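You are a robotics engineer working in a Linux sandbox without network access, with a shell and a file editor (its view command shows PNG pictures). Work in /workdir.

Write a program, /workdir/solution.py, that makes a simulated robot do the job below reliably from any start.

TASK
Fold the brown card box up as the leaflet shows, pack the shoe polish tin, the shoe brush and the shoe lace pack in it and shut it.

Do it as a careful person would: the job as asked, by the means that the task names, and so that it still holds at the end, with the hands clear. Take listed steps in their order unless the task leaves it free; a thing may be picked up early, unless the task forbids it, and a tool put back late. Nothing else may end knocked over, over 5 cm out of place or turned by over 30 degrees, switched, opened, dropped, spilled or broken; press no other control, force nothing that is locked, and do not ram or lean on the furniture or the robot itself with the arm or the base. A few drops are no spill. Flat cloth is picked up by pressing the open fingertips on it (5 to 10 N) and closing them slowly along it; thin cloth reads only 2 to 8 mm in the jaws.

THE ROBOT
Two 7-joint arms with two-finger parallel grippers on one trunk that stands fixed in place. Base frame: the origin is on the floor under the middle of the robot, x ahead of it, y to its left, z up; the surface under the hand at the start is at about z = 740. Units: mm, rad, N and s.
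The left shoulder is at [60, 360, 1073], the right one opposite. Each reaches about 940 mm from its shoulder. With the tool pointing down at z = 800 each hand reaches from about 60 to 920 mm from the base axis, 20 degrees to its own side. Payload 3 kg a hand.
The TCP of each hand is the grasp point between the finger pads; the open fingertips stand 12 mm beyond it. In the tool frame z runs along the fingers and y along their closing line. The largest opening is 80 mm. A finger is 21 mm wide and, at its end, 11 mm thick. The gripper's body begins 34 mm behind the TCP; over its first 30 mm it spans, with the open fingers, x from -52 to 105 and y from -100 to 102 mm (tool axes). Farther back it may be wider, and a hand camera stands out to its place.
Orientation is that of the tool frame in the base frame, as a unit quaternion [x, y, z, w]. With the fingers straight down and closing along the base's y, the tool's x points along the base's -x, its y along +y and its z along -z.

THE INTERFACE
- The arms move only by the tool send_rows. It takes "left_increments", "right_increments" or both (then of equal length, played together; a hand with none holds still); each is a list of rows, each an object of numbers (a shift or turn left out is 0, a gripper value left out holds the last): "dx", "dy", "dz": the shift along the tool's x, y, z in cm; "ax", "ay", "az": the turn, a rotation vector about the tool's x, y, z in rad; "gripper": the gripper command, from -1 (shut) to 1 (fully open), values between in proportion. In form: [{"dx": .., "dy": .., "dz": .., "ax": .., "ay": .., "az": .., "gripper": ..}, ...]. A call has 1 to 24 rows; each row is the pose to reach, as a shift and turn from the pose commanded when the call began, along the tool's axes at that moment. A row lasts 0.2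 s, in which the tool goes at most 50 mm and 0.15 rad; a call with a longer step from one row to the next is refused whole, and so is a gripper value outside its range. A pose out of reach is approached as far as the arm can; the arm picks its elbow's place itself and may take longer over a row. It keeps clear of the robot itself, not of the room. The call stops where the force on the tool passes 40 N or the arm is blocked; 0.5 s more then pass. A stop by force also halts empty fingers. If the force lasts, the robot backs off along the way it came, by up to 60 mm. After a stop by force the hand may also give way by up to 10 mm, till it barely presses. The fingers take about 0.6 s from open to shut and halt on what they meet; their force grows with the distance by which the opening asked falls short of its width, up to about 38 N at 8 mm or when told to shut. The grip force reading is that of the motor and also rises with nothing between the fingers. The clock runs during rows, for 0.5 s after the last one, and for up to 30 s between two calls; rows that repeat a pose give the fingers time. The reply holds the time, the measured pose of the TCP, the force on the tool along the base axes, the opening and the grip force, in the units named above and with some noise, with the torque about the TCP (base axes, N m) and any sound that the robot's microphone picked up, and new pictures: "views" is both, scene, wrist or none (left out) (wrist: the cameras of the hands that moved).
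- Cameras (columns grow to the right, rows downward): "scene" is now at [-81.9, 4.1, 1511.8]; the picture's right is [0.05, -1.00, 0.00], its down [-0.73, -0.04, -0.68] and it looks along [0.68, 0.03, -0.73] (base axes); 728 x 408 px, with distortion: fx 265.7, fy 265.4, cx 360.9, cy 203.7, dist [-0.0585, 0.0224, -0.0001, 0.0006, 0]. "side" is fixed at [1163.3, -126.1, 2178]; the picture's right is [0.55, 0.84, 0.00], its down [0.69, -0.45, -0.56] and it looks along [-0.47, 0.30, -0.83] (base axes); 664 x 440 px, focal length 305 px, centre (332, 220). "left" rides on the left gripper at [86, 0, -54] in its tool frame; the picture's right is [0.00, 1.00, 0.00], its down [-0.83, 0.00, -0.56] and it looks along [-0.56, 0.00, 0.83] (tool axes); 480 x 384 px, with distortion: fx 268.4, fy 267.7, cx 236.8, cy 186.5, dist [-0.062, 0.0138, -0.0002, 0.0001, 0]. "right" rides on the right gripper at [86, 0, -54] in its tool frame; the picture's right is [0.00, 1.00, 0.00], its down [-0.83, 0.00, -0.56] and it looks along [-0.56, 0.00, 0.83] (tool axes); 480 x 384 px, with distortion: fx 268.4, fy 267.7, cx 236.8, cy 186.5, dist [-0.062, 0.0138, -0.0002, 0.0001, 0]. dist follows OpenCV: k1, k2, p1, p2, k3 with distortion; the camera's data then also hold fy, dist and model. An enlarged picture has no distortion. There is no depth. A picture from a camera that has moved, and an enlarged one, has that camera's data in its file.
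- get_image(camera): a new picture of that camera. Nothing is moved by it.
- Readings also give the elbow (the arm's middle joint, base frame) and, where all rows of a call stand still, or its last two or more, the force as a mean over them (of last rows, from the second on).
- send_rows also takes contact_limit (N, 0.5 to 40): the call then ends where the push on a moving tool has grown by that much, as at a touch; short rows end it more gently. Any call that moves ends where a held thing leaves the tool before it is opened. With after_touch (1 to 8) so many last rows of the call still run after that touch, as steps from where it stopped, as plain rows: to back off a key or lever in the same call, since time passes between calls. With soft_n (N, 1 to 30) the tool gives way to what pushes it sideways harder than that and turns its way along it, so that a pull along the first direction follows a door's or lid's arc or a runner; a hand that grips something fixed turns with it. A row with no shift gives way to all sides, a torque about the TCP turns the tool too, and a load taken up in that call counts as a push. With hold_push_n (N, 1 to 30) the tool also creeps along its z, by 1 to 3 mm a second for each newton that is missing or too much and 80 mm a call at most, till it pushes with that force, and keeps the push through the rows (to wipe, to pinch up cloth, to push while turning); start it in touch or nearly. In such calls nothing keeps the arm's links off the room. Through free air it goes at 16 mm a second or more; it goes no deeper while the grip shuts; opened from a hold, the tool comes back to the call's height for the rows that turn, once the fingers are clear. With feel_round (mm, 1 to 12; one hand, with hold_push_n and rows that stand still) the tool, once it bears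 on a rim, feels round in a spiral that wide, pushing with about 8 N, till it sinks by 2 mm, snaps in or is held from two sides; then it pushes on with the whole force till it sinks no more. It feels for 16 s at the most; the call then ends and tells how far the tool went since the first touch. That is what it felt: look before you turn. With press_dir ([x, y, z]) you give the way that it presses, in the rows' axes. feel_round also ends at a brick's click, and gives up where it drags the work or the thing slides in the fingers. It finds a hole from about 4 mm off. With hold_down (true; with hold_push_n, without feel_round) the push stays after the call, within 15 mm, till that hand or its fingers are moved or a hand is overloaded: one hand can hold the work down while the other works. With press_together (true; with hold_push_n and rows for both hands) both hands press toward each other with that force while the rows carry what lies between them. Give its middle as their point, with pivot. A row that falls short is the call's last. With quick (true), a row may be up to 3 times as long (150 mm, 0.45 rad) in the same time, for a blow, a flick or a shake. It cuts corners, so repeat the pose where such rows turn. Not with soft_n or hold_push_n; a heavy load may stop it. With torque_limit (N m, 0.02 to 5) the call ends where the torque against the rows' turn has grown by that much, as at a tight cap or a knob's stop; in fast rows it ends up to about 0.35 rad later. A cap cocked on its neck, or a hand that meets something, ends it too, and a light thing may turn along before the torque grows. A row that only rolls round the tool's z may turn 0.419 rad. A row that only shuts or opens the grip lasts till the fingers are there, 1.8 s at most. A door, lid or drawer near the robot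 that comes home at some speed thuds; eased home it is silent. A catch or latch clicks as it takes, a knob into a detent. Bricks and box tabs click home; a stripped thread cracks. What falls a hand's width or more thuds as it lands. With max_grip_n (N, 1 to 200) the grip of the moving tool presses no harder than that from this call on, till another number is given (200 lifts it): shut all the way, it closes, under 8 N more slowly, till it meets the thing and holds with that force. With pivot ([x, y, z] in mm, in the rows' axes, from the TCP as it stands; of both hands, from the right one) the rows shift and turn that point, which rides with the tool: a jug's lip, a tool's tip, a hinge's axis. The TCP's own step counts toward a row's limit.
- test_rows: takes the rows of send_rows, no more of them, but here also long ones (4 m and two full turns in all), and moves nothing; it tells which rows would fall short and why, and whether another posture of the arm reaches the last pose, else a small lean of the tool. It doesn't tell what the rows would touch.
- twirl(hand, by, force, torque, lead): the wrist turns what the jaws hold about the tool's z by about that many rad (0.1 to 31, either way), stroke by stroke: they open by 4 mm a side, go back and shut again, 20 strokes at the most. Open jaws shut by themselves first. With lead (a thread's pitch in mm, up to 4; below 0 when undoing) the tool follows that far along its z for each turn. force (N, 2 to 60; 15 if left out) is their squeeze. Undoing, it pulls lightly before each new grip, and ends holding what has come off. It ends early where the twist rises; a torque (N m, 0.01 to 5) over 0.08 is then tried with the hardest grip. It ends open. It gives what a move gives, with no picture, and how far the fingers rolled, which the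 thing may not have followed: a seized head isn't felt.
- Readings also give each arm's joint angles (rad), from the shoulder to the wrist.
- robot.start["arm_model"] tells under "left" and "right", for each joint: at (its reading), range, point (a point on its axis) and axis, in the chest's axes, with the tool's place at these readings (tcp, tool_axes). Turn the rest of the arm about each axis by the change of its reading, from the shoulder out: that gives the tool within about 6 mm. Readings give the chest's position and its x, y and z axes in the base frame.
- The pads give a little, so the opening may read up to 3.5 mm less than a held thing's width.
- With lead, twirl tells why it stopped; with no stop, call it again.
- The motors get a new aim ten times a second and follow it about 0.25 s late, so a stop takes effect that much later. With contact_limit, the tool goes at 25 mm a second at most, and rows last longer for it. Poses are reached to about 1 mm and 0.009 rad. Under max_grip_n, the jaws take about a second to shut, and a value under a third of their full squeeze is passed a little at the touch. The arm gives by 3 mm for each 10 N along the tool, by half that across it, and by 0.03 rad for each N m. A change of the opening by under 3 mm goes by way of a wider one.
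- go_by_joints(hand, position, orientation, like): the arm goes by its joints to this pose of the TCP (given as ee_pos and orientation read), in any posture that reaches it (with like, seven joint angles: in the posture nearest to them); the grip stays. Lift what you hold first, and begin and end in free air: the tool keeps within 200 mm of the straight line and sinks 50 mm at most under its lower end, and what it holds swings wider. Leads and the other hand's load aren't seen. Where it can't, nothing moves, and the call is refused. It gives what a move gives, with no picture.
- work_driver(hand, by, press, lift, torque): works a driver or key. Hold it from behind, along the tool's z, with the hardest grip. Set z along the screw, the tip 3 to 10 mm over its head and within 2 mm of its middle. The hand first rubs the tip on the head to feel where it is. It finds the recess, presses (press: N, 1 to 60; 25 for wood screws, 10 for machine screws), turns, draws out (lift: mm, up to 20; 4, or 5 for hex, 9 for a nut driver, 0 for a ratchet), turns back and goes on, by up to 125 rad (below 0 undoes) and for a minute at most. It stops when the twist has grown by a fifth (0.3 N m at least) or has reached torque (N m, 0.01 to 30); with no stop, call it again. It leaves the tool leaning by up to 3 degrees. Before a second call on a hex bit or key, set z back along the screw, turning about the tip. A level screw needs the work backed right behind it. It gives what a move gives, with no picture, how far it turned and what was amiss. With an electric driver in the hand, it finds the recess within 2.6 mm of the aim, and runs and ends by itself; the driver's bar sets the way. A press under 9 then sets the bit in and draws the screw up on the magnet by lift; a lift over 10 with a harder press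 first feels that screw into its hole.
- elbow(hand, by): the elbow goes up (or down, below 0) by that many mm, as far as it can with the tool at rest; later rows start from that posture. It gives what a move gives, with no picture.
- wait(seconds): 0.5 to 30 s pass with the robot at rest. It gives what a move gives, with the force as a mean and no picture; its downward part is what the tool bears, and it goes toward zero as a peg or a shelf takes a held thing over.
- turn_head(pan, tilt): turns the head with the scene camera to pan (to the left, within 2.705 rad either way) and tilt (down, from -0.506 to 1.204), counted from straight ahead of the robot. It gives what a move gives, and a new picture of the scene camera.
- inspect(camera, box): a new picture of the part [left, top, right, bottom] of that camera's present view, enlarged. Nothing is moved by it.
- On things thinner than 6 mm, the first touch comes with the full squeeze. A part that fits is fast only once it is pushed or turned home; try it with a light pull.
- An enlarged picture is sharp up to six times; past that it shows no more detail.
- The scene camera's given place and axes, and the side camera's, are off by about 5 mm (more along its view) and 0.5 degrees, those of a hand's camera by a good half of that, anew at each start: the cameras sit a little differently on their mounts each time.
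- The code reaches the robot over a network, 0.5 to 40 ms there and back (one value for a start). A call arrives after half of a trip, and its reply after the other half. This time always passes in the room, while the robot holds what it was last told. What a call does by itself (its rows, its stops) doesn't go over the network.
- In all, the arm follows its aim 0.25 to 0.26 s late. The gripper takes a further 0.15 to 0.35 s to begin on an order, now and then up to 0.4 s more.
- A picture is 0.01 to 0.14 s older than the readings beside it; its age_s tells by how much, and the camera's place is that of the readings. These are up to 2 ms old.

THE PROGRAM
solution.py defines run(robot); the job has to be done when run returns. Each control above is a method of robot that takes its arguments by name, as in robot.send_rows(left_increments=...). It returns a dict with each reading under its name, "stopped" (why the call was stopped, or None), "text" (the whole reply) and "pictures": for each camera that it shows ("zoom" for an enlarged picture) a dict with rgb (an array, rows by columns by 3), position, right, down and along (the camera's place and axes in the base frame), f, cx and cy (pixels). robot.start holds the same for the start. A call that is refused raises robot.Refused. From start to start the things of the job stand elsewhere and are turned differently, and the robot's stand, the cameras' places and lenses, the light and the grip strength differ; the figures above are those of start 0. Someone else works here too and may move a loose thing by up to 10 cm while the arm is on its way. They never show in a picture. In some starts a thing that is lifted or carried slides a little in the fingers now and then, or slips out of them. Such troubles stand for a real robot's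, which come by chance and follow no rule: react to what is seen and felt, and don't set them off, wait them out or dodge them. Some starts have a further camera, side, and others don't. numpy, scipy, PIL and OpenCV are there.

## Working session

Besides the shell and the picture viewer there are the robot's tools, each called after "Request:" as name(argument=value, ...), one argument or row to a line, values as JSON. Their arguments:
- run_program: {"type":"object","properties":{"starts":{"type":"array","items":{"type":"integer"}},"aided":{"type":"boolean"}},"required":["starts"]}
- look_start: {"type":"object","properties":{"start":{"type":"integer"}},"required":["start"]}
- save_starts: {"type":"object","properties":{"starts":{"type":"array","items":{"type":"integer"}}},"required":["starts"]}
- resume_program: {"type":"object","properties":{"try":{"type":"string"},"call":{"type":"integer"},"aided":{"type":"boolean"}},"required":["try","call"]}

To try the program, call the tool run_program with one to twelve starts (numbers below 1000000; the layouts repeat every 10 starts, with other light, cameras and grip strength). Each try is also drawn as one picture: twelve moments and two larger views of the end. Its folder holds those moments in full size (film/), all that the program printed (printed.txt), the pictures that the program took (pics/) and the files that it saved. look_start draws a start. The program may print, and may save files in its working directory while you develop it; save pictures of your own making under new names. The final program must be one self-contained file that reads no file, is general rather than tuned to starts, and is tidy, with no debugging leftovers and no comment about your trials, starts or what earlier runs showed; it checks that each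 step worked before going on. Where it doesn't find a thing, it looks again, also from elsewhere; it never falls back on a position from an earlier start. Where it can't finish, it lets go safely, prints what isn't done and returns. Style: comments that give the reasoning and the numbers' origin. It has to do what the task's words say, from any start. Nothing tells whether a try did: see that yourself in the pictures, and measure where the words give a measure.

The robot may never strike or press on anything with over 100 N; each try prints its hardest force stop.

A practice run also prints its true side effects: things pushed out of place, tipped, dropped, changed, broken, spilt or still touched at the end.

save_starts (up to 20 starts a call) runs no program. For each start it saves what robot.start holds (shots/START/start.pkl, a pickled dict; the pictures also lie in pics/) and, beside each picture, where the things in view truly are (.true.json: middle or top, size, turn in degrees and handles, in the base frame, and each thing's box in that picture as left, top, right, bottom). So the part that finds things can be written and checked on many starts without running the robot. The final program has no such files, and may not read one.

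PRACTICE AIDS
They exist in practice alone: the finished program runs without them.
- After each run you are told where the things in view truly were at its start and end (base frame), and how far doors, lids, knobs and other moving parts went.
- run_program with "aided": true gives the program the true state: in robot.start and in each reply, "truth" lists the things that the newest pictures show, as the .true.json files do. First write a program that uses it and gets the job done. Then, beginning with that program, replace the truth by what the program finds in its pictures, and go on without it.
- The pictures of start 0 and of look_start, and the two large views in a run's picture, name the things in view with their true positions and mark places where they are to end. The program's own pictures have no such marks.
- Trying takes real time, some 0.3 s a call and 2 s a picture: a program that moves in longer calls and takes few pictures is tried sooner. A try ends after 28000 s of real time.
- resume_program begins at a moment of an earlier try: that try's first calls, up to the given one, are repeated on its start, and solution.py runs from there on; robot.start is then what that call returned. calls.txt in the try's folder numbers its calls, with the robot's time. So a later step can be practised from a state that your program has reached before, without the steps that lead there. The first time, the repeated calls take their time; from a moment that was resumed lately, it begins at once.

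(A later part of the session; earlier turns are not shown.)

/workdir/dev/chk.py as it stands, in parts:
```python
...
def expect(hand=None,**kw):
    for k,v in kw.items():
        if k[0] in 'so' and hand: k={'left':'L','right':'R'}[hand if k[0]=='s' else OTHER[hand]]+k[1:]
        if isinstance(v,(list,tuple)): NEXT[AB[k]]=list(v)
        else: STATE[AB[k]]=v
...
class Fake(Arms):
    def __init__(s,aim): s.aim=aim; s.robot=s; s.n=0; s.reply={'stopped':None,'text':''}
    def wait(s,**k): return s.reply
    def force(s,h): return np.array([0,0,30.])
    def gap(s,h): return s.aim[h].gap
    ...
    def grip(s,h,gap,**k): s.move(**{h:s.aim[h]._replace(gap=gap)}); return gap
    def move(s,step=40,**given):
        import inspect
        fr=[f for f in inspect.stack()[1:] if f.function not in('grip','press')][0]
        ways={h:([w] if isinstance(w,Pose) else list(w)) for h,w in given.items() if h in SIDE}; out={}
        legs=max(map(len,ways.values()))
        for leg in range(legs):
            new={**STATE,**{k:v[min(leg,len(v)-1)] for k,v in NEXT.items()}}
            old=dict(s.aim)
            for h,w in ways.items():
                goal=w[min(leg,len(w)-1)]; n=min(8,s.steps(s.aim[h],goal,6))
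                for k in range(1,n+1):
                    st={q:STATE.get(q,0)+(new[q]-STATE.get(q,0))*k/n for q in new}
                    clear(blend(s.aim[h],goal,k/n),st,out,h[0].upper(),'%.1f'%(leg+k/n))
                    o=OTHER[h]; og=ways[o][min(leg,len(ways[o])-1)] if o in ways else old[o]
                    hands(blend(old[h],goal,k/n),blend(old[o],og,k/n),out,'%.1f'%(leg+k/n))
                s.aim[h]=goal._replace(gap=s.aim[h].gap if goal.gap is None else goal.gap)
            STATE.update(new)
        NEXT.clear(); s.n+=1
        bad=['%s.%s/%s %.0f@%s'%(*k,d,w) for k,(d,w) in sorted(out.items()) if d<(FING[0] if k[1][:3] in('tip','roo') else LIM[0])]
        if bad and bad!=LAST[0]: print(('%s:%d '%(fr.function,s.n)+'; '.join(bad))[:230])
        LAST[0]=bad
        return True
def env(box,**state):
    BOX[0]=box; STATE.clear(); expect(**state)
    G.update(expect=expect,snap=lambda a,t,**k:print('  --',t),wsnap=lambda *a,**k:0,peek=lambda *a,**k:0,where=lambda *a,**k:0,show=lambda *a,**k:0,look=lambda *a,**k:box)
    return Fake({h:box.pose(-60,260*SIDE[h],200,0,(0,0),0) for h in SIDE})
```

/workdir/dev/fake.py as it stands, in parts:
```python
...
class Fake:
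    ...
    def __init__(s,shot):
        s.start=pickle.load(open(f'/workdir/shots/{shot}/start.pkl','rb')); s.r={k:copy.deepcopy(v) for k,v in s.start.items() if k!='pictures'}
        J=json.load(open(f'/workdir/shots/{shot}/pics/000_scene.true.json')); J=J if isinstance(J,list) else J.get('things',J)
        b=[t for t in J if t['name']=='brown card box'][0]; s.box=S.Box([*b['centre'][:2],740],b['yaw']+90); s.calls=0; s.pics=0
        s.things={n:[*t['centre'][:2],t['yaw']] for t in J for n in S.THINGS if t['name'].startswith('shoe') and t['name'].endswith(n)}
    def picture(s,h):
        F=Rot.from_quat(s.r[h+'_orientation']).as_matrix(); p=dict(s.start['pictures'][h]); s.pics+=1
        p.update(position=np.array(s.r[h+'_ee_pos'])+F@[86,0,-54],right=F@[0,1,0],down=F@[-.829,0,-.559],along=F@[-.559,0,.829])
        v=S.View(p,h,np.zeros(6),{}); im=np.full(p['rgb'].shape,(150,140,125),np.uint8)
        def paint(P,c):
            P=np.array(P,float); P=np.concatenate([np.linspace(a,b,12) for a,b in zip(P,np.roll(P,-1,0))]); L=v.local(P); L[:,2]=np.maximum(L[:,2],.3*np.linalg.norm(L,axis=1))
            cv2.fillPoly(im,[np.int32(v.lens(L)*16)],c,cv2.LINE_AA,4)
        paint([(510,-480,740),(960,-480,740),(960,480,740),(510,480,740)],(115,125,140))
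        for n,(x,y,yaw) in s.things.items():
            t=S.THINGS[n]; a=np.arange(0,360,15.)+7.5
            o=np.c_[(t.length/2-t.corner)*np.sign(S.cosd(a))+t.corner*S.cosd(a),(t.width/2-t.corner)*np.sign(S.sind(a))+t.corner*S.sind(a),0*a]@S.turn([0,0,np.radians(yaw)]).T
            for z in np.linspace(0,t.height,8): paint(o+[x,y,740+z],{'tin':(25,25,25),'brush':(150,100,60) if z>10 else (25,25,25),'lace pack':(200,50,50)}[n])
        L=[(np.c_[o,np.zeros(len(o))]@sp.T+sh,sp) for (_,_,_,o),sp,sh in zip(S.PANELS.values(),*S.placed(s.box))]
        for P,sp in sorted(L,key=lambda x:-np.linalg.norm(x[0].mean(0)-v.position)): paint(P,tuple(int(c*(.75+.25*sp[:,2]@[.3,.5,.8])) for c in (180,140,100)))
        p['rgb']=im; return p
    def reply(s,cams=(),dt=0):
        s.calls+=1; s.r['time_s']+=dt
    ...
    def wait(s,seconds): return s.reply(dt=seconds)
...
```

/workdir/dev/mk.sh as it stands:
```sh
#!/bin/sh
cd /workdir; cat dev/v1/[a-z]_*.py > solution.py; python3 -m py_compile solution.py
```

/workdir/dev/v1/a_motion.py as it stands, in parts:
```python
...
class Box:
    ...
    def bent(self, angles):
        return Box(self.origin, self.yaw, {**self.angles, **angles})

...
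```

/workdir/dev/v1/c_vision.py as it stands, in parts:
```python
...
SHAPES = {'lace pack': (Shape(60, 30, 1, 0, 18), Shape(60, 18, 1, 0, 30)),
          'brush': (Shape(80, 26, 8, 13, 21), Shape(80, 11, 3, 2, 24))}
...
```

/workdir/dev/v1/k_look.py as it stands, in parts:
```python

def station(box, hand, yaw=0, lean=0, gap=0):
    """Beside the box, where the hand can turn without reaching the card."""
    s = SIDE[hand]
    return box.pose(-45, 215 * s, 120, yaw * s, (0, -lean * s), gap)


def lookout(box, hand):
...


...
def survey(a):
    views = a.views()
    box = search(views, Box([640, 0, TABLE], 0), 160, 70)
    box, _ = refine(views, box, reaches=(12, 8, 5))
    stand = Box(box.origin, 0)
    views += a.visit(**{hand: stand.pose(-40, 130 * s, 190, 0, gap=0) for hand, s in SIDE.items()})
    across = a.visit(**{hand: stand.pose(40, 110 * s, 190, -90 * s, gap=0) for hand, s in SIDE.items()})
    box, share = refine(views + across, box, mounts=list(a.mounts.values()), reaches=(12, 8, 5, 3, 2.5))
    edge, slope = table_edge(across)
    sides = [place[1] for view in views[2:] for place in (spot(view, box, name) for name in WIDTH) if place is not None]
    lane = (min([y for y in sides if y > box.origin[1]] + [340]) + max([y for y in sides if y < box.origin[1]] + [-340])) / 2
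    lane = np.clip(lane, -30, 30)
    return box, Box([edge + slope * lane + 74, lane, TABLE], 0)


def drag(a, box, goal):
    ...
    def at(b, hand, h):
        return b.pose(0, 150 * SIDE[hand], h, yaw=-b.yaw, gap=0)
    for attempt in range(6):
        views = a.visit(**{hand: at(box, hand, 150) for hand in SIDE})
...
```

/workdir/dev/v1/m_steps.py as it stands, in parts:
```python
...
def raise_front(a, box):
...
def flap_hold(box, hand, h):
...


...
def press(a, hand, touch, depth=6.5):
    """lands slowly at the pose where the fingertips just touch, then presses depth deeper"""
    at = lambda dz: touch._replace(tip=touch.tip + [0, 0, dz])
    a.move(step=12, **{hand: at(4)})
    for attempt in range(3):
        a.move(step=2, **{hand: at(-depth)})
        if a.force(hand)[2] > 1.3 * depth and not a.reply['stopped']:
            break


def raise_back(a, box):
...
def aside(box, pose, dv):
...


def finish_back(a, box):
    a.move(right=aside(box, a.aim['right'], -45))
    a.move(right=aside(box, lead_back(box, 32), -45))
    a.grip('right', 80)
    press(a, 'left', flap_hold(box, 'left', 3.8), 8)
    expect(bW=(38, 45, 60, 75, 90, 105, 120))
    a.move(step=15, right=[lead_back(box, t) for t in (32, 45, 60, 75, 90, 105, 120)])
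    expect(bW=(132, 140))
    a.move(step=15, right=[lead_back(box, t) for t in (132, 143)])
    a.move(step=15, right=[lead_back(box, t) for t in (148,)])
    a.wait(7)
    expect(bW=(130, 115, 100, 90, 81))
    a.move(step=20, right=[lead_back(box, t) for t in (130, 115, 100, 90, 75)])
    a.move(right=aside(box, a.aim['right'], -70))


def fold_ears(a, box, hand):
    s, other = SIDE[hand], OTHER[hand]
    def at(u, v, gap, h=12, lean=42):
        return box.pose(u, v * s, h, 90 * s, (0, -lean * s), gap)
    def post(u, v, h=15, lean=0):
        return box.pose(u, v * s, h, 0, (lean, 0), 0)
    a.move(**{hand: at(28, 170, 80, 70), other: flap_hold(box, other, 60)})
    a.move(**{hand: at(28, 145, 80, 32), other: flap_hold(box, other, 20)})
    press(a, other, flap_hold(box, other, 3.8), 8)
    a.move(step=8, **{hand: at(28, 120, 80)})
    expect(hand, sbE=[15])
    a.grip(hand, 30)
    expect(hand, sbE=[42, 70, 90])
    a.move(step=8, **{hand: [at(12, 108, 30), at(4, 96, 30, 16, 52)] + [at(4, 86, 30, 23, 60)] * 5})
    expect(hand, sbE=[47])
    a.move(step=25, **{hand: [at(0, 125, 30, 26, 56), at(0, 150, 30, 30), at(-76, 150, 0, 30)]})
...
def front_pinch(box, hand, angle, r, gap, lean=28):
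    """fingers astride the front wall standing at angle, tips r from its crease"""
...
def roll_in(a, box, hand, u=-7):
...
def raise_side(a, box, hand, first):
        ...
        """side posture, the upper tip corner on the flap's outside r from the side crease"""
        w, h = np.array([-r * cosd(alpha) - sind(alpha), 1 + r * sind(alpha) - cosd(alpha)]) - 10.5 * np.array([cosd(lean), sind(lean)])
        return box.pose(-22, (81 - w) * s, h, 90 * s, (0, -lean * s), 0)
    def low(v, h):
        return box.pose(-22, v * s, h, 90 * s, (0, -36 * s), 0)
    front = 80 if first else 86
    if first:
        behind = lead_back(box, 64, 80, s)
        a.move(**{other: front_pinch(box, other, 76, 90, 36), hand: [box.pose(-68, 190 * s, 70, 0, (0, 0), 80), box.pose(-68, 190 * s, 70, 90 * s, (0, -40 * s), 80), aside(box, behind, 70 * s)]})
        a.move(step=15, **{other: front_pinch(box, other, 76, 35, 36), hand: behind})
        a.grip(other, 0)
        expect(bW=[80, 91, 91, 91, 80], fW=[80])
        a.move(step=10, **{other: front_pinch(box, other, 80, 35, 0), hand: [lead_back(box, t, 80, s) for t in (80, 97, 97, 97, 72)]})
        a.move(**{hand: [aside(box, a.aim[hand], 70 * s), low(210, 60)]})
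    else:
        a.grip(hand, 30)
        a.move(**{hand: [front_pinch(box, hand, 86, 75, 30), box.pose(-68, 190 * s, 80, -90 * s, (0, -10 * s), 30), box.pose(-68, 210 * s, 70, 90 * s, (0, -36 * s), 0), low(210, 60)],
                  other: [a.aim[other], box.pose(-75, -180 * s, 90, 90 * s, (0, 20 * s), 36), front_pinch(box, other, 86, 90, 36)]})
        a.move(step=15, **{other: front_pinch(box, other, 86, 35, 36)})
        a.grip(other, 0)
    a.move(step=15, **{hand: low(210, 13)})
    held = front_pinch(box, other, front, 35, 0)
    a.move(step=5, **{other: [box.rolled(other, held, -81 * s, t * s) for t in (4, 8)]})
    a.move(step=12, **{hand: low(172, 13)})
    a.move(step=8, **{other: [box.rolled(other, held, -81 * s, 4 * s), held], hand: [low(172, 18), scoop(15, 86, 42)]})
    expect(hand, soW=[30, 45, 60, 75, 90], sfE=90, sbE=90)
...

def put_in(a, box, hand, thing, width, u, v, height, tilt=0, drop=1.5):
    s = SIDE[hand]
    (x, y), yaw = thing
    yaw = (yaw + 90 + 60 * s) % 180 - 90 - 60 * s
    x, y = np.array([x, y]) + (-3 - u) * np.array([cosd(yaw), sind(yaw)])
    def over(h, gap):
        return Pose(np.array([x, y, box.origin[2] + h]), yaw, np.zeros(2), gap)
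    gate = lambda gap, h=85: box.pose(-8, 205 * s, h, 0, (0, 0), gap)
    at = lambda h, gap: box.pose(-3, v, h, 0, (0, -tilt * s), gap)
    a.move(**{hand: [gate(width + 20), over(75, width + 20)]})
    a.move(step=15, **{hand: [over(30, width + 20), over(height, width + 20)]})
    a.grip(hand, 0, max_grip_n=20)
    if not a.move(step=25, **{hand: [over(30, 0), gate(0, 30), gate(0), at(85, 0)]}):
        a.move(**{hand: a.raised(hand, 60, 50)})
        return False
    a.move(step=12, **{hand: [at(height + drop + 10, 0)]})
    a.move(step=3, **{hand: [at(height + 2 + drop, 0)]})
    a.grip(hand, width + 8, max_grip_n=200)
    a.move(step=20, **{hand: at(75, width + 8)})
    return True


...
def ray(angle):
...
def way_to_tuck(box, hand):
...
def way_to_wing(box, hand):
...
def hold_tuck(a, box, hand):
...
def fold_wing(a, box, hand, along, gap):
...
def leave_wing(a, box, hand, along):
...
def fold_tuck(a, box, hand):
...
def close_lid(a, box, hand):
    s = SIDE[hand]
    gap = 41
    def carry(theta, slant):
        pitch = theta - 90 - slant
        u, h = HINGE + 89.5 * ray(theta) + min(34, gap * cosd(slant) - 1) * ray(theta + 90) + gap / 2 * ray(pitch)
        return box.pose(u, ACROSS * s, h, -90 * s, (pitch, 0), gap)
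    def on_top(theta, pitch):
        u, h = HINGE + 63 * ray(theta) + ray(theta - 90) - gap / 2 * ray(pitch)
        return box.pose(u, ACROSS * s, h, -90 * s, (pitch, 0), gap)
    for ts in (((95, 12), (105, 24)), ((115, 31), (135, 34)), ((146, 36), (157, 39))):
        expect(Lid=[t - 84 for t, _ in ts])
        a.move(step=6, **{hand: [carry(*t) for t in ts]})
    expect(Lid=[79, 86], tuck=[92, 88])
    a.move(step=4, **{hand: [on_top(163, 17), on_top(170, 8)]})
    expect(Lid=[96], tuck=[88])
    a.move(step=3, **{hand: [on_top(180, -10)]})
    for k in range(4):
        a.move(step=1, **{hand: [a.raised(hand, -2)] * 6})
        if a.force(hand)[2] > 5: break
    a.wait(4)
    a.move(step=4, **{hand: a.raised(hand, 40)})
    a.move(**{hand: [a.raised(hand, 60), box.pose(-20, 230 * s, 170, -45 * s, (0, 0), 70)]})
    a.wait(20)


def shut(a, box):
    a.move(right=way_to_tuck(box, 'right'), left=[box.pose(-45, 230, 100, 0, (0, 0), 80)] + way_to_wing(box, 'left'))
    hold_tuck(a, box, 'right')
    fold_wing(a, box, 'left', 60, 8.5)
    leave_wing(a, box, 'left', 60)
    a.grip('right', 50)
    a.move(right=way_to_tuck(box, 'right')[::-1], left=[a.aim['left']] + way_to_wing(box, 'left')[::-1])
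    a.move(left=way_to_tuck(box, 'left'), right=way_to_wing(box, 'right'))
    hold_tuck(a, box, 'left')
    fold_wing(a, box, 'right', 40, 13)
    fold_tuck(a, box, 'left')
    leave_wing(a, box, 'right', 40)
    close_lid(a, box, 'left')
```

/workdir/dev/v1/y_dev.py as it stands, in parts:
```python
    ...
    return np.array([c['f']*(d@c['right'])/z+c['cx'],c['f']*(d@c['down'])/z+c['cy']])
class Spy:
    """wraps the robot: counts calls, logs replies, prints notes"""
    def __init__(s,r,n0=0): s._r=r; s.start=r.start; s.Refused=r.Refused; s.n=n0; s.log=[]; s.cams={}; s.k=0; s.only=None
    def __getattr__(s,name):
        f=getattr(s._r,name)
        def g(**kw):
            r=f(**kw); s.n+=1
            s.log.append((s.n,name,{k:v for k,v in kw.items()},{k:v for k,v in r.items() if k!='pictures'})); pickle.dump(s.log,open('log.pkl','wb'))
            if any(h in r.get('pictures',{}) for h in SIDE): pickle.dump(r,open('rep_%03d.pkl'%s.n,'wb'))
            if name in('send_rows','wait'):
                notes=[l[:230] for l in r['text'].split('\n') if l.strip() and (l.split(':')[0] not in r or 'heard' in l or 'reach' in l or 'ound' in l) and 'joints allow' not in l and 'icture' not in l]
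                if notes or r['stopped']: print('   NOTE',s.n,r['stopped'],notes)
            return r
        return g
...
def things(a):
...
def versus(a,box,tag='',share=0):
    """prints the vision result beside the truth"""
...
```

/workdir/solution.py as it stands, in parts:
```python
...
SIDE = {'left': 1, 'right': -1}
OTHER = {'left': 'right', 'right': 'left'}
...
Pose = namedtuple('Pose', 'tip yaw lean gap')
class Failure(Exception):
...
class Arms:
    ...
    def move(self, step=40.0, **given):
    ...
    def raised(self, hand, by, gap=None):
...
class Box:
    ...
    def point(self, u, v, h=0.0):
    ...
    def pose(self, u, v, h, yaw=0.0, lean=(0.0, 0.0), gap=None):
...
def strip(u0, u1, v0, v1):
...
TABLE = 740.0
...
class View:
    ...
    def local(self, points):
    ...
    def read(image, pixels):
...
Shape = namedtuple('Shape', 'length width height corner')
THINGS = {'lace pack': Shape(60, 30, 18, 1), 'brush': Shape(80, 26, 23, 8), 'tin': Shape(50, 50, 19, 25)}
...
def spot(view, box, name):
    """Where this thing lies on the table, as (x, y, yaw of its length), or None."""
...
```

```bash
cd /workdir; python3 - <<'E'
import re
p='dev/v1/k_look.py'; s=open(p).read()
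s=s.replace("""        return b.pose(0, 150 * SIDE[hand], h, yaw=-b.yaw, gap=0)
""","""        short = goal.origin[0] - OVERHANG + 25 - b.point(0, 150 * SIDE[hand])[0]
        return b.pose(np.clip(short, 0, 32), 150 * SIDE[hand], h, yaw=-b.yaw, gap=0)
""").replace("slope * lane + 74","slope * lane + OVERHANG").replace("def station(","OVERHANG = 74.0\n\n\ndef station(",1)
open(p,'w').write(s)

p='dev/v1/m_steps.py'; s=open(p).read()
s=s.replace("        a.move(step=2, **{hand: at(-depth)})","        a.attempt(step=2, **{hand: at(-depth)})")
s=s.replace("""    a.move(right=aside(box, a.aim['right'], -70))
""","""    a.move(right=aside(box, a.aim['right'], -70))
    a.move(step=15, left=a.raised('left', 50))
""")
s=s.replace("""    a.move(**{hand: at(28, 170, 80, 70), other: flap_hold(box, other, 60)})
""","""    a.move(**{hand: [station(box, hand), station(box, hand, 90, 42, 80), at(28, 170, 80, 70)],
              other: [station(box, other), station(box, other, -90, 10, 64), flap_hold(box, other, 60)]})
""")
s=s.replace("""        a.move(**{other: front_pinch(box, other, 76, 90, 36), hand: [box.pose(-68, 190 * s, 70, 0, (0, 0), 80), box.pose(-68, 190 * s, 70, 90 * s, (0, -40 * s), 80), aside(box, behind, 70 * s)]})
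""","""        a.move(**{other: [station(box, other), station(box, other, -90, 28, 36), front_pinch(box, other, 76, 90, 36)],
                  hand: [station(box, hand), station(box, hand, 90, 40, 80), aside(box, behind, 70 * s)]})
""")
s=s.replace("""other: [a.aim[other], box.pose(-75, -180 * s, 90, 90 * s, (0, 20 * s), 36)""","""other: [station(box, other), box.pose(-75, -180 * s, 90, 90 * s, (0, 20 * s), 36)""")
i=s.index('def put_in('); j=s.index('HINGE = ')
new='''def leave_front(a, box, hand):
    s = SIDE[hand]
    a.grip(hand, 30)
    a.move(**{hand: [front_pinch(box, hand, 86, 75, 30), box.pose(-68, 190 * s, 80, -90 * s, (0, -10 * s), 30)]})


WIDTH = {'lace pack': 30, 'brush': 26, 'tin': 50}
# Each thing's place (u, v) in the box, the fingertips' height over its underside, and their height at the release.
BERTH = {'lace pack': (0, -31, 8, 11.5), 'brush': (2, 31, 9, 12.5), 'tin': (-3, 2, 10, 26)}


def inside(box, place):
    return np.all(np.abs(box.local(*place[:2])) < [47, 76])


def find(a, box, name):
    def tours():
        yield a.views()
        yield a.visit(**{hand: [station(box, hand), lookout(box, hand)] for hand in SIDE})
        for u, v, yaw in ((0, 300, 0), (130, 260, -90)):
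            yield a.visit(**{hand: [station(box, hand), box.pose(u, v * s, 200, yaw * s, (0, 0), 80)] for hand, s in SIDE.items()})
    for views in tours():
        for view in views:
            place = spot(view, box, name)
            if place is not None:
                return place
    raise Failure('the %s is nowhere to be seen' % name)


def pick(a, box, hand, name, place):
    s, width = SIDE[hand], WIDTH[name]
    u, _, height, _ = BERTH[name]
    def over(h, gap):
        yaw = box.yaw if name == 'tin' else (place[2] + 90 + 60 * s) % 180 - 90 - 60 * s
        return Pose(np.r_[place[:2] + (-3 - u) * ray(yaw), TABLE + h], yaw, np.zeros(2), gap)
    a.move(**{hand: station(box, hand, gap=80)})
    for attempt in range(4):
        view, = a.visit(**{hand: over(70, 80)})
        place, before = spot(view, box, name), place
        if place is None:
            return False
        if np.linalg.norm(place[:2] - before[:2]) < 10:
            break
    a.move(step=15, **{hand: over(32, width + 20)})
    if a.attempt(step=5, contact_limit=5, **{hand: over(height, width + 20)}) and a.grip(hand, 0, max_grip_n=20) > width - 12:
        return True
    a.grip(hand, width + 20)
    a.move(**{hand: a.raised(hand, 60)})
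    return False


def put_in(a, box, hand, name):
    s, width = SIDE[hand], WIDTH[name]
    _, v, _, release = BERTH[name]
    gate = lambda h: box.pose(-8, 205 * s, h, 0, (0, 0), 0)
    at = lambda h, gap: box.pose(-3, v, h, 0, (0, -3 * s if v * s < 25 else 0), gap)
    if not a.attempt(step=25, **{hand: [a.raised(hand, 34), gate(43), gate(85), at(85, 0), at(release + 25, 0)]}):
        a.visit(**{hand: a.raised(hand, 60, 80)})
        return
    a.attempt(step=5, contact_limit=5, **{hand: at(release, 0)})
    a.grip(hand, width + 8)
    a.move(step=20, max_grip_n=200, **{hand: at(75, width + 8)})
    a.visit(**{hand: at(100, 80)})


def make_room(a, box, hand):
    at = lambda h, gap: box.pose(-4, 2, h, 0, (0, -3 * SIDE[hand]), gap)
    a.move(**{hand: [at(75, 0)] * 3})
    a.move(step=15, **{hand: at(34, 0)})
    if a.attempt(step=5, contact_limit=5, **{hand: at(13, 0)}):
        a.move(**{hand: [at(13, g) for g in np.linspace(6, 36, 6)] + [at(13, 36)] * 3})
        a.grip(hand, 20)
    a.move(**{hand: at(75, 20)})
    a.visit(**{hand: at(100, 80)})


def pack(a, box):
    hand = 'right'
    for name in BERTH:
        for attempt in range(6):
            place = find(a, box, name)
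            if inside(box, place):
                break
            if name == 'tin' and not attempt:
                make_room(a, box, hand)
            hand = 'left' if box.local(*place[:2])[1] > 0 else 'right'
            a.move(**{OTHER[hand]: [station(box, OTHER[hand]), aside(box, station(box, OTHER[hand]), -45 * SIDE[hand])]})
            if pick(a, box, hand, name, place):
                put_in(a, box, hand, name)
        else:
            raise Failure('the %s is not in the box' % name)


'''
s=s[:i]+new+s[j:]
i=s.index("def shut(")
s=s[:i]+'''def shut(a, box):
    a.move(right=[station(box, 'right')] + way_to_tuck(box, 'right'), left=[station(box, 'left')] + way_to_wing(box, 'left'))
    hold_tuck(a, box, 'right')
    fold_wing(a, box, 'left', 60, 8.5)
    leave_wing(a, box, 'left', 60)
    a.grip('right', 50)
    a.move(right=way_to_tuck(box, 'right')[::-1], left=[a.aim['left']] + way_to_wing(box, 'left')[::-1])
    box = look(a, box, {'left wing': 90}, ['lid'])
    a.move(left=[station(box, 'left')] + way_to_tuck(box, 'left'), right=[station(box, 'right')] + way_to_wing(box, 'right'))
    hold_tuck(a, box, 'left')
    fold_wing(a, box, 'right', 40, 13)
    fold_tuck(a, box, 'left')
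    leave_wing(a, box, 'right', 40)
    close_lid(a, box, 'left')
    return look(a, box.bent({'right wing': 90, 'tuck': 88, 'back': 90}), {'lid': 90})


def fold_and_pack(a):
    box, goal = survey(a)
    box = drag(a, box, goal)
    raise_front(a, box)
    raise_back(a, box)
    box = look(a, box, {'front': 81, 'back': 81}, ['lid'])
    for hand in ('right', 'left'):
        fold_ears(a, box, hand)
        box = look(a, box, {hand + ' front ear': 84, hand + ' back ear': 84}, ['front', 'back'])
    for hand in ('right', 'left'):
        raise_side(a, box, hand, hand == 'right')
        roll_in(a, box, hand)
        box = box.bent({'front': 86, 'back': 85, hand + ' front ear': 89, hand + ' back ear': 89, hand + ' top': 90})
        if hand == 'left':
            leave_front(a, box, 'right')
        box = look(a, box, {hand + ' outer': 90, hand + ' inner': 90}, ['back', 'lid'], [hand] if hand == 'right' else SIDE)
    pack(a, box)
    box = look(a, box, None, ['back', 'lid'])
    shut(a, box)
'''
s=s.replace("""    a.move(**{hand: [a.raised(hand, 60), box.pose(-20, 230 * s, 170, -45 * s, (0, 0), 70)]})
    a.wait(20)
""","""    a.move(**{hand: [a.raised(hand, 60), box.pose(-20, 215 * s, 150, -45 * s, (0, 0), 0)]})
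""")
open(p,'w').write(s)

p='dev/v1/y_dev.py'; s=open(p).read()
i=s.index('class Spy'); j=s.index('CAM9=')
s=s[:i]+'''import sys, builtins
DEV=open('dev.txt','w',buffering=1) if __name__!='solution' else sys.stdout
def note(*a): builtins.print(*a,file=DEV)
def caller():
    f=sys._getframe(2); out=[]
    while f:
        n=f.f_code.co_name
        if n not in('attempt','move','grip','wait','visit','g','<lambda>','tours','look_','run') and f.f_code.co_filename.endswith('solution.py'): out.append('%s:%d'%(n,f.f_lineno-f.f_code.co_firstlineno))
        f=f.f_back
    return out
class Spy:
    """wraps the robot: counts calls, logs replies"""
    def __init__(s,r,n0=0): s._r=r; s.start=r.start; s.Refused=r.Refused; s.n=n0; s.cams={}; s.k=0; s.only=None; s.f=open('log.pkl','wb'); s.last={}
    def __getattr__(s,name):
        f=getattr(s._r,name)
        def g(**kw):
            r=f(**kw); s.n+=1; c=caller()
            pickle.dump((s.n,name,c,kw,{k:v for k,v in r.items() if k!='pictures'}),s.f); s.f.flush()
            if any(h in r.get('pictures',{}) for h in SIDE): pickle.dump(r,open('rep_%03d.pkl'%s.n,'wb'))
            if name in('send_rows','wait'):
                notes=[l[:200] for l in r['text'].split('\\n') if l.strip() and (l.split(':')[0] not in r or 'heard' in l or 'reach' in l or 'ound' in l) and 'joints allow' not in l and 'icture' not in l]
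                if notes or r['stopped']: note('   NOTE',s.n,c[:2],r['stopped'],notes)
            return r
        return g
'''+s[j:]
s=s.replace("    print(","    note(")
s+='''
def watch(a):
    """wraps the vision calls so that they are logged beside the truth"""
    G=globals(); locate0,spot0=locate,spot
    def locate_(views,box,*k,**kw):
        t=time.process_time(); out=locate0(views,box,*k,**kw); versus(a,out[0],'%s %.1fs'%(caller()[:2],time.process_time()-t),out[1])
        pickle.dump(dict(mounts=a.mounts,box=(box.origin,box.yaw,box.angles),args=k),open('loc_%03d.pkl'%a.robot.n,'wb')); return out
    def spot_(view,box,name):
        p=spot0(view,box,name); T=[t for t in a.reply.get('truth',[]) if t['name'].startswith('shoe') and t['name'].endswith(name)]
        if 'survey' not in str(caller()): note('[%d] spot'%a.robot.n,name,view.hand[0],p,None if p is None else box.local(*p[:2]),'true',T and (T[0]['centre'],T[0]['yaw']))
        return p
    G.update(locate=locate_,spot=spot_)
'''
open(p,'w').write(s)
E
cat > dev/v1/z_run.py <<'E'

def run(robot):
    a=Arms(Spy(robot,0)); watch(a)
    try:
        fold_and_pack(a)
    except Failure as e:
        print('FAIL',a.robot.n,e)
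        import traceback; traceback.print_exc(file=DEV)
E
cat > dev/fake_hooks.py <<'E'
drag0,look0,put0=S.drag,S.look,S.put_in
def drag(a,box,goal):
    v0=a.visit; n=[0]
    def visit(*k,**kw):
        n[0]+=1
        if n[0]==2: f.box=goal
        return v0(*k,**kw)
    a.visit=visit; out=drag0(a,box,goal); a.visit=v0; return out
def look(a,box,angles=None,*k,**kw):
    f.box=f.box.bent(box.bent(angles or {}).angles if False else {**{k_:v for k_,v in box.angles.items() if k_ not in f.box.angles},**(angles or {})}); return look0(a,box,angles,*k,**kw)
def put(a,box,hand,name):
    f.things[name]=[*f.box.point(*S.BERTH[name][:2])[:2],f.box.yaw]; return put0(a,box,hand,name)
S.drag,S.look,S.put_in=drag,look,put
g0=S.Arms.grip
def grip(a,hand,gap,**k):
    out=g0(a,hand,gap,**k); return 48 if 'max_grip_n' in k and gap==0 else out
S.Arms.grip=grip
E
sed -i 's/for n,(x,y,yaw) in s.things.items():/def things():\n          for n,(x,y,yaw) in s.things.items():/' dev/fake.py; python3 - <<'E'
p='/workdir/dev/fake.py'; s=open(p).read()
s=s.replace("for n in S.THINGS if","for n in S.WIDTH if").replace("t=S.THINGS[n];","t=S.SHAPES[n][0] if n!='tin' else S.Shape(50,50,25,0,19);")
s=s.replace("for z in np.linspace(0,t.height,8): paint(o+[x,y,740+z],{'tin':(25,25,25),'brush':(150,100,60) if z>10 else (25,25,25),'lace pack':(200,50,50)}[n])",
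"""for z in np.linspace(t.low,t.high,8): paint(o+[x,y,740+z],{'tin':(25,25,25),'brush':(160,110,60),'lace pack':(200,50,50)}[n])
            if n=='tin': paint(o*21.5/25+[x,y,759],(200,160,60)); paint(o*19.5/25+[x,y,759],(25,25,25))""")
s=s.replace("        p['rgb']=im","        things(); p['rgb']=im").replace("(180,140,100)","(180,160,137)")
open(p,'w').write(s)
E
sh dev/mk.sh; time python3 dev/fake.py 0 2>&1 | cut -c1-250 | tail -40
```

```text
[3] t9 ['drag:7', 'fold_and_pack:2'] 0.9s box [660.3  33.8] y-38.1 q0.65
[10] t26 ['drag:7', 'fold_and_pack:2'] 0.9s box [585.3  21.4] y-0.4 q0.60
[51] t115 ['look:4', 'fold_and_pack:5'] 4.6s box [584.9  20.3] y-0.5 q0.59 fW=81(?) bW=80(?) Lid=-7(?)
[71] t161 ['look:4', 'fold_and_pack:8'] 5.8s box [585.4  20.1] y-0.5 q0.57 fW=80(?) bW=79(?) Lid=-7(?) RfE=84(?) RbE=91(?)
[91] t207 ['look:4', 'fold_and_pack:8'] 5.0s box [585.1  20.4] y-0.5 q0.58 fW=79(?) bW=78(?) Lid=-7(?) LfE=79(?) LbE=87(?) RfE=84(?) RbE=91(?)
Traceback (most recent call last):
  File "/workdir/dev/fake.py", line 52, in <module>
    S.run(f); print('calls',f.calls,'pictures',f.pics,'time',f.r['time_s'])
    ~~~~~^^^
  File "/workdir/solution.py", line 1195, in run
    fold_and_pack(a)
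    ~~~~~~~~~~~~~^^^
  File "/workdir/solution.py", line 1076, in fold_and_pack
    roll_in(a, box, hand)
    ~~~~~~~^^^^^^^^^^^^^^
  File "/workdir/solution.py", line 822, in roll_in
    a.grip(hand, 40); snap(a, 'open')
                      ~~~~^^^^^^^^^^^
  File "/workdir/solution.py", line 1128, in snap
    r=s.inspect(camera=cam,box=[int(u[0]-w/2),int(u[1]-h/2),int(u[0]+w/2),int(u[1]+h/2)])
      ^^^^^^^^^
  File "/workdir/solution.py", line 1111, in __getattr__
    f=getattr(s._r,name)
AttributeError: 'Fake' object has no attribute 'inspect'
real	0m24.898s
user	0m22.375s
sys	0m1.931s
```

```bash
cd /workdir; sed -i -E "s/; (w?snap|show)\(a, [^;]*$//" dev/v1/m_steps.py; grep -nE "snap\(|show\(|print\(|where\(" dev/v1/m_steps.py; python3 - <<'E'
p='/workdir/dev/fake.py'; s=open(p).read()
s=s.replace("    def picture(s,h):","        s.start['pictures']={h:s.picture(h) for h in S.SIDE}\n    def picture(s,h):")
open(p,'w').write(s)
E
sh dev/mk.sh; time python3 dev/fake.py 0 2>&1 | cut -c1-250 | tail -40
```

```text
[3] t9 ['drag:7', 'fold_and_pack:2'] 0.2s box [659.   35.2] y-37.0 q0.99
[10] t25 ['drag:7', 'fold_and_pack:2'] 0.1s box [583.2  19.9] y-0.0 q0.96
[51] t114 ['look:4', 'fold_and_pack:5'] 1.4s box [583.1  19.9] y-0.0 q0.98 fW=81(?) bW=81(?) Lid=-3(?)
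[71] t160 ['look:4', 'fold_and_pack:8'] 2.1s box [583.2  19.9] y0.0 q0.97 fW=81(?) bW=81(?) Lid=-3(?) RfE=84(?) RbE=85(?)
[91] t206 ['look:4', 'fold_and_pack:8'] 2.4s box [583.2  19.9] y-0.0 q0.96 fW=81(?) bW=81(?) Lid=-3(?) LfE=84(?) LbE=84(?) RfE=84(?) RbE=85(?)
[130] t295 ['look:4', 'fold_and_pack:15'] 1.4s box [583.1  19.7] y0.1 q0.90 fW=86(?) bW=81(?) Lid=-3(?) LfE=84(?) LbE=84(?) RfE=89(?) RbE=89(?) RoW=91(?) RWt=90(?) RiW=96(?)
[171] t387 ['look:4', 'fold_and_pack:15'] 2.6s box [583.   19.8] y-0.0 q0.84 fW=86(?) bW=81(?) Lid=-3(?) LfE=89(?) LbE=89(?) LoW=90(?) LWt=90(?) LiW=96(?) RfE=89(?) RbE=89(?) RoW=91(?) RWt=90(?) RiW=96(?)
[171] spot lace pack l None None true []
[171] spot lace pack r [ 737.4 -251.    90. ] [ 154.5 -270.7] true []
[174] spot lace pack r [ 735.6 -247.4   88. ] [ 152.7 -267.2] true []
[183] spot lace pack r [585.6 -10.7   0. ] [  2.7 -30.5] true []
[183] spot brush r None None true []
[184] spot brush l None None true []
[184] spot brush r [ 642. -268.  126.] [  59.2 -287.8] true []
[187] spot brush r [ 639.6 -266.5  126. ] [  56.7 -286.3] true []
[196] spot brush r [587.1  51.3   0. ] [ 4.2 31.4] true []
[196] spot tin r None None true []
[197] spot tin l [605. 291.   0.] [ 21.9 271.2] true []
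[207] spot tin l [605. 292.   0.] [ 21.9 272.2] true []
[215] spot tin l [581.  22.   0.] [-2.   2.2] true []
[216] t464 ['look:4', 'fold_and_pack:17'] 1.0s box [583.   19.8] y-0.0 q0.84 fW=86(?) bW=81(?) LfE=89(?) LbE=89(?) LoW=90(?) LWt=90(?) LiW=96(?) RfE=89(?) RbE=89(?) RoW=91(?) RWt=90(?) RiW=96(?)
[228] t492 ['look:4', 'shut:7'] 1.0s box [583.   19.8] y0.0 q0.82 fW=86(?) bW=81(?) LfE=89(?) LbE=89(?) LoW=90(?) LWt=90(?) LiW=96(?) LLidw=77(?) RfE=89(?) RbE=89(?) RoW=91(?) RWt=90(?) RiW=96(?)
[255] t551 ['look:4', 'shut:14'] 2.5s box [583.   19.8] y0.0 q0.62 fW=86(?) bW=90(?) Lid=103(?) tuck=88(?) LfE=89(?) LbE=89(?) LoW=90(?) LWt=90(?) LiW=96(?) LLidw=77(?) RfE=89(?) RbE=89(?) RoW=91(?) RWt=90(?) RiW=96(?) RLidw=90(?)
calls 255 pictures 36 time 551.0000000000002
real	0m26.349s
user	0m25.335s
sys	0m1.475s
```

```bash
cd /workdir; python3 - <<'E'
p='/workdir/dev/chk.py'; s=open(p).read()
s=s.replace("    def wait(s,**k): return s.reply\n","    def wait(s,*a,**k): return s.reply\n    def views(s): return [None]\n")
s=s.replace("def move(s,step=40,**given):","def attempt(s,step=40,**given):").replace("not in('grip','press')","not in('grip','press','move','visit')")
s=s.replace(",look=lambda *a,**k:box)",",locate=lambda v,b,*a,**k:(b,1))")
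open(p,'w').write(s)
E
cat > /tmp/c.py <<'E'
import sys; sys.path.insert(0,'/workdir/dev')
from chk import *
box=Box([584,15,740],0)
FING[0]=-2
def T(t): print('==',t)
a=env(box,fW=81,bW=81)
a.aim['left']=G['flap_hold'](box,'left',45); a.aim['right']=G['aside'](box,G['lead_back'](box,75),-70)
T('look1'); G['look'](a,box)
T('ears'); G['fold_ears'](a,box,'right'); T('look'); G['look'](a,box)
expect(LfE=84,LbE=84)
T('side'); G['raise_side'](a,box,'right',True); G['roll_in'](a,box,'right'); T('look'); G['look'](a,box,hands=['right'])
T('side2'); G['raise_side'](a,box,'left',False); G['roll_in'](a,box,'left'); G['leave_front'](a,box,'right'); T('look'); G['look'](a,box)
expect(fW=86,bW=84)
for name,p,hand in (('lace pack',(736,-251,88),'right'),('brush',(641,-268,126),'right'),('tin',(605,277,0),'left')):
    T(name); G['spot']=lambda *k:np.array(p,float)
    if name=='tin': G['make_room'](a,box,'right')
    a.move(**{OTHER[hand]: [G['station'](box, OTHER[hand]), G['aside'](box, G['station'](box, OTHER[hand]), -45 * SIDE[hand])]})
    G['pick'](a,box,hand,name,np.array(p,float)); a.aim[hand]=a.aim[hand]._replace(gap=0); G['put_in'](a,box,hand,name)
T('look'); G['look'](a,box); T('shut'); G['shut'](a,box)
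E
python3 /tmp/c.py 2>&1 | cut -c1-200
```

```text
== look1
== ears
fold_ears:5 L.tip+/LiW -5@1.0; L.tip+/table -6@1.0; L.tip-/LiW -5@1.0; L.tip-/table -6@1.0
fold_ears:8 R.body/Rw 4@3.0; R.tip+/RbE -2@1.0
fold_ears:10 R.tip+/RfE -2@3.7
fold_ears:13 R.block/Lid 3@5.0; R.block/Rw 3@5.0; R.body/RfE 2@3.0; R.root/RbE -2@3.0; R.tip+/RbE -3@2.0
fold_ears:14 R.body/RfE 3@2.0
fold_ears:16 R.root/RfE -2@2.2; R.tip+/RfE -5@4.0
fold_ears:17 R.root/RfE -2@1.2; R.tip+/RfE -2@1.0
== look
== side
raise_side:22 L.root/fW -2@1.0; L.tip+/fW -5@1.0
raise_side:23 L.body/Lw 3@2.0; R.root/Rw -2@2.0; R.tip+/Rw -6@1.7
raise_side:29 R.body/RiW 3@2.8; R.root/RiW -2@1.0; R.tip+/RiW -5@0.5; R.tip-/RiW -5@0.5
raise_side:31 R.body/RiW 2@1.7
roll_in:33 R.root/RiW -2@2.5; R.tip+/RiW -6@1.3
roll_in:34 R.tip+/RiW -6@0.2
roll_in:36 H.hand/hand-10 -10@2.0body/block; R.tip+/RiW -2@1.0
roll_in:37 H.hand/hand-10 -7@1.0body/block
roll_in:38 H.hand/hand-10 -7@1.0body/block; R.tip+/RiW -4@1.0
roll_in:39 H.hand/hand-10 -8@1.5body/block; R.body/RWt 3@2.0; R.body/RiW 3@2.0
roll_in:40 H.hand/hand-10 -2@1.0body/block; R.body/RWt 3@1.0; R.body/RiW 3@1.0; R.tip+/RiW -3@1.0
roll_in:41 H.hand/hand-10 -2@1.0body/block; R.body/RWt 3@1.0; R.body/RiW 3@1.0; R.root/RiW -2@1.0; R.tip+/RiW -4@1.0
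roll_in:42 H.hand/hand-10 -10@0.8body/block; R.block/RWt -2@1.0; R.block/RbE -1@1.0; R.block/RiW -2@1.0; R.block/RoW -1@1.0; R.body/RWt -13@1.0; R.body/RbE -6@1.0; R.body/RfE -9@1.0; R.body/RiW -13@1.
roll_in:43 H.hand/hand-10 -9@1.0body/block; R.block/RWt -1@1.0; R.block/RbE -0@1.0; R.block/RiW -1@1.0; R.block/RoW -0@1.0; R.body/RWt -12@1.0; R.body/RbE -5@1.0; R.body/RfE -9@1.0; R.body/RiW -12@1.0
roll_in:44 H.hand/hand-10 -9@1.0body/block; R.block/RWt -0@1.0; R.block/RbE 1@1.0; R.block/RiW -0@1.0; R.block/RoW 1@1.0; R.body/RWt -11@1.0; R.body/RbE -4@1.0; R.body/RfE -8@1.0; R.body/RiW -11@1.0; 
roll_in:45 H.hand/hand-10 -10@1.0body/block; R.block/RWt 1@1.0; R.block/RbE 2@1.0; R.block/RiW 1@1.0; R.block/RoW 2@1.0; R.body/RWt -10@1.0; R.body/RbE -4@1.0; R.body/RfE -8@1.0; R.body/RiW -10@1.0; R
roll_in:46 H.hand/hand-10 -11@1.0body/block; R.block/RWt 2@1.0; R.block/RbE 3@1.0; R.block/RiW 2@1.0; R.block/RoW 3@1.0; R.body/RWt -9@1.0; R.body/RbE -3@1.0; R.body/RfE -7@1.0; R.body/RiW -9@1.0; R.b
roll_in:47 H.hand/hand-10 -11@1.0body/block; R.block/RWt 3@1.0; R.block/RbE 3@1.0; R.block/RiW 3@1.0; R.block/RoW 4@1.0; R.body/RWt -8@1.0; R.body/RbE -2@1.0; R.body/RfE -6@1.0; R.body/RiW -8@1.0; R.b
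roll_in:48 H.hand/hand-10 -11@1.0body/block; R.block/RWt 4@1.0; R.block/RiW 4@1.0; R.body/RWt -7@1.0; R.body/RbE -2@1.0; R.body/RfE -5@1.0; R.body/RiW -7@1.0; R.body/RoW -7@1.0; R.root/RfE -6@1.0; R.r
roll_in:49 H.hand/hand-10 -11@1.0body/block; R.body/RWt -7@1.0; R.body/RbE -1@1.0; R.body/RfE -4@1.0; R.body/RiW -7@1.0; R.body/RoW -6@1.0; R.root/RfE -5@1.0; R.root/RiW -4@1.0; R.root/RoW -5@1.0; R.t
roll_in:50 H.hand/hand-10 -10@1.0body/block; R.body/RWt -6@1.0; R.body/RbE -0@1.0; R.body/RfE -3@1.0; R.body/RiW -6@1.0; R.body/RoW -5@1.0; R.root/RfE -5@1.0; R.root/RiW -4@1.0; R.root/RoW -6@1.0; R.t
roll_in:51 H.hand/hand-10 -10@1.0body/block; R.body/RWt -5@1.0; R.body/RbE 1@1.0; R.body/RfE -3@1.0; R.body/RiW -5@1.0; R.body/RoW -4@1.0; R.root/RfE -4@1.0; R.root/RiW -4@1.0; R.root/RoW -7@1.0; R.ti
roll_in:52 H.hand/hand-10 -9@1.0body/block; R.body/RWt -4@1.0; R.body/RbE 2@1.0; R.body/RfE -2@1.0; R.body/RiW -4@1.0; R.body/RoW -3@1.0; R.root/RfE -4@1.0; R.root/RiW -4@1.0; R.root/RoW -6@1.0; R.tip
roll_in:53 H.hand/hand-10 -9@1.0body/block; R.body/RWt -3@1.0; R.body/RbE 2@1.0; R.body/RfE -1@1.0; R.body/RiW -3@1.0; R.body/RoW -2@1.0; R.root/RfE -3@1.0; R.root/RiW -4@1.0; R.root/RoW -5@1.0; R.tip
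roll_in:54 H.hand/hand-10 -9@1.0body/block; R.body/RWt -2@1.0; R.body/RbE 3@1.0; R.body/RfE 0@1.0; R.body/RiW -2@1.0; R.body/RoW -1@1.0; R.root/RfE -2@1.0; R.root/RiW -5@1.0; R.root/RoW -6@1.0; R.tip+
roll_in:55 H.hand/hand-10 -9@1.0body/block; R.body/RWt -2@1.0; R.body/RbE 3@1.0; R.body/RfE 0@1.0; R.body/RiW -2@1.0; R.body/RoW -1@1.0
roll_in:56 H.hand/hand-10 -10@0.1body/block
== look
== side2
raise_side:63 R.root/RWt -2@2.0; R.root/RiW -2@2.0; R.tip-/RiW -2@2.0
raise_side:66 L.body/LiW 3@2.8; L.root/LiW -2@1.0; L.tip+/LiW -5@0.5; L.tip-/LiW -5@0.5
raise_side:68 L.body/LiW 2@1.7
roll_in:70 L.root/LiW -2@2.5; L.tip-/LiW -6@1.3
roll_in:71 L.tip-/LiW -6@0.2
roll_in:73 H.hand/hand-10 -10@2.0body/block; L.tip-/LiW -2@1.0
roll_in:74 H.hand/hand-10 -7@1.0body/block
roll_in:75 H.hand/hand-10 -7@1.0body/block; L.tip-/LiW -4@1.0
roll_in:76 H.hand/hand-10 -8@1.5body/block; L.body/LWt 3@2.0; L.body/LiW 3@2.0
roll_in:77 H.hand/hand-10 -2@1.0body/block; L.body/LWt 3@1.0; L.body/LiW 3@1.0; L.tip-/LiW -3@1.0
roll_in:78 H.hand/hand-10 -2@1.0body/block; L.body/LWt 3@1.0; L.body/LiW 3@1.0; L.root/LiW -2@1.0; L.tip-/LiW -4@1.0
roll_in:79 H.hand/hand-10 -10@0.8body/block; L.block/LWt -2@1.0; L.block/LbE -1@1.0; L.block/LiW -2@1.0; L.block/LoW -1@1.0; L.body/LWt -13@1.0; L.body/LbE -6@1.0; L.body/LfE -9@1.0; L.body/LiW -13@1.
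roll_in:80 H.hand/hand-10 -9@1.0body/block; L.block/LWt -1@1.0; L.block/LbE -0@1.0; L.block/LiW -1@1.0; L.block/LoW -0@1.0; L.body/LWt -12@1.0; L.body/LbE -5@1.0; L.body/LfE -9@1.0; L.body/LiW -12@1.0
roll_in:81 H.hand/hand-10 -9@1.0body/block; L.block/LWt -0@1.0; L.block/LbE 1@1.0; L.block/LiW -0@1.0; L.block/LoW 1@1.0; L.body/LWt -11@1.0; L.body/LbE -4@1.0; L.body/LfE -8@1.0; L.body/LiW -11@1.0; 
roll_in:82 H.hand/hand-10 -10@1.0body/block; L.block/LWt 1@1.0; L.block/LbE 2@1.0; L.block/LiW 1@1.0; L.block/LoW 2@1.0; L.body/LWt -10@1.0; L.body/LbE -4@1.0; L.body/LfE -8@1.0; L.body/LiW -10@1.0; L
roll_in:83 H.hand/hand-10 -11@1.0body/block; L.block/LWt 2@1.0; L.block/LbE 3@1.0; L.block/LiW 2@1.0; L.block/LoW 3@1.0; L.body/LWt -9@1.0; L.body/LbE -3@1.0; L.body/LfE -7@1.0; L.body/LiW -9@1.0; L.b
roll_in:84 H.hand/hand-10 -11@1.0body/block; L.block/LWt 3@1.0; L.block/LbE 3@1.0; L.block/LiW 3@1.0; L.block/LoW 4@1.0; L.body/LWt -8@1.0; L.body/LbE -2@1.0; L.body/LfE -6@1.0; L.body/LiW -8@1.0; L.b
roll_in:85 H.hand/hand-10 -11@1.0body/block; L.block/LWt 4@1.0; L.block/LiW 4@1.0; L.body/LWt -7@1.0; L.body/LbE -2@1.0; L.body/LfE -5@1.0; L.body/LiW -7@1.0; L.body/LoW -7@1.0; L.root/LfE -6@1.0; L.r
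roll_in:86 H.hand/hand-10 -11@1.0body/block; L.body/LWt -7@1.0; L.body/LbE -1@1.0; L.body/LfE -4@1.0; L.body/LiW -7@1.0; L.body/LoW -6@1.0; L.root/LfE -5@1.0; L.root/LiW -4@1.0; L.root/LoW -5@1.0; L.t
roll_in:87 H.hand/hand-10 -10@1.0body/block; L.body/LWt -6@1.0; L.body/LbE -0@1.0; L.body/LfE -3@1.0; L.body/LiW -6@1.0; L.body/LoW -5@1.0; L.root/LfE -5@1.0; L.root/LiW -4@1.0; L.root/LoW -6@1.0; L.t
roll_in:88 H.hand/hand-10 -10@1.0body/block; L.body/LWt -5@1.0; L.body/LbE 1@1.0; L.body/LfE -3@1.0; L.body/LiW -5@1.0; L.body/LoW -4@1.0; L.root/LfE -4@1.0; L.root/LiW -4@1.0; L.root/LoW -7@1.0; L.ti
roll_in:89 H.hand/hand-10 -9@1.0body/block; L.body/LWt -4@1.0; L.body/LbE 2@1.0; L.body/LfE -2@1.0; L.body/LiW -4@1.0; L.body/LoW -3@1.0; L.root/LfE -4@1.0; L.root/LiW -4@1.0; L.root/LoW -6@1.0; L.tip
roll_in:90 H.hand/hand-10 -9@1.0body/block; L.body/LWt -3@1.0; L.body/LbE 2@1.0; L.body/LfE -1@1.0; L.body/LiW -3@1.0; L.body/LoW -2@1.0; L.root/LfE -3@1.0; L.root/LiW -4@1.0; L.root/LoW -5@1.0; L.tip
roll_in:91 H.hand/hand-10 -9@1.0body/block; L.body/LWt -2@1.0; L.body/LbE 3@1.0; L.body/LfE 0@1.0; L.body/LiW -2@1.0; L.body/LoW -1@1.0; L.root/LfE -2@1.0; L.root/LiW -5@1.0; L.root/LoW -6@1.0; L.tip+
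roll_in:92 H.hand/hand-10 -9@1.0body/block; L.body/LWt -2@1.0; L.body/LbE 3@1.0; L.body/LfE 0@1.0; L.body/LiW -2@1.0; L.body/LoW -1@1.0
roll_in:93 H.hand/hand-10 -10@0.1body/block
== look
== lace pack
put_in:106 R.body/LWt 3@1.0; R.body/LiW 3@1.0; R.body/RWt 2@1.0; R.body/RfE 4@1.0; R.body/RiW 2@1.0; R.body/RoW 2@1.0
== brush
put_in:119 R.body/RWt -0@1.0; R.body/RbE 3@1.0; R.body/RfE 3@1.0; R.body/RiW -0@1.0
== tin
make_room:125 R.body/RWt -1@1.0; R.body/RbE 3@1.0; R.body/RfE 1@1.0; R.body/RiW -1@1.0; R.body/RoW -0@1.0
== look
== shut
fold_wing:149 L.tip+/Lw -3@2.0
fold_tuck:161 L.root/tuck -2@6.8; L.tip+/tuck -6@6.5; L.tip-/tuck -2@7.0
close_lid:173 L.tip+/Lid -3@1.0
```

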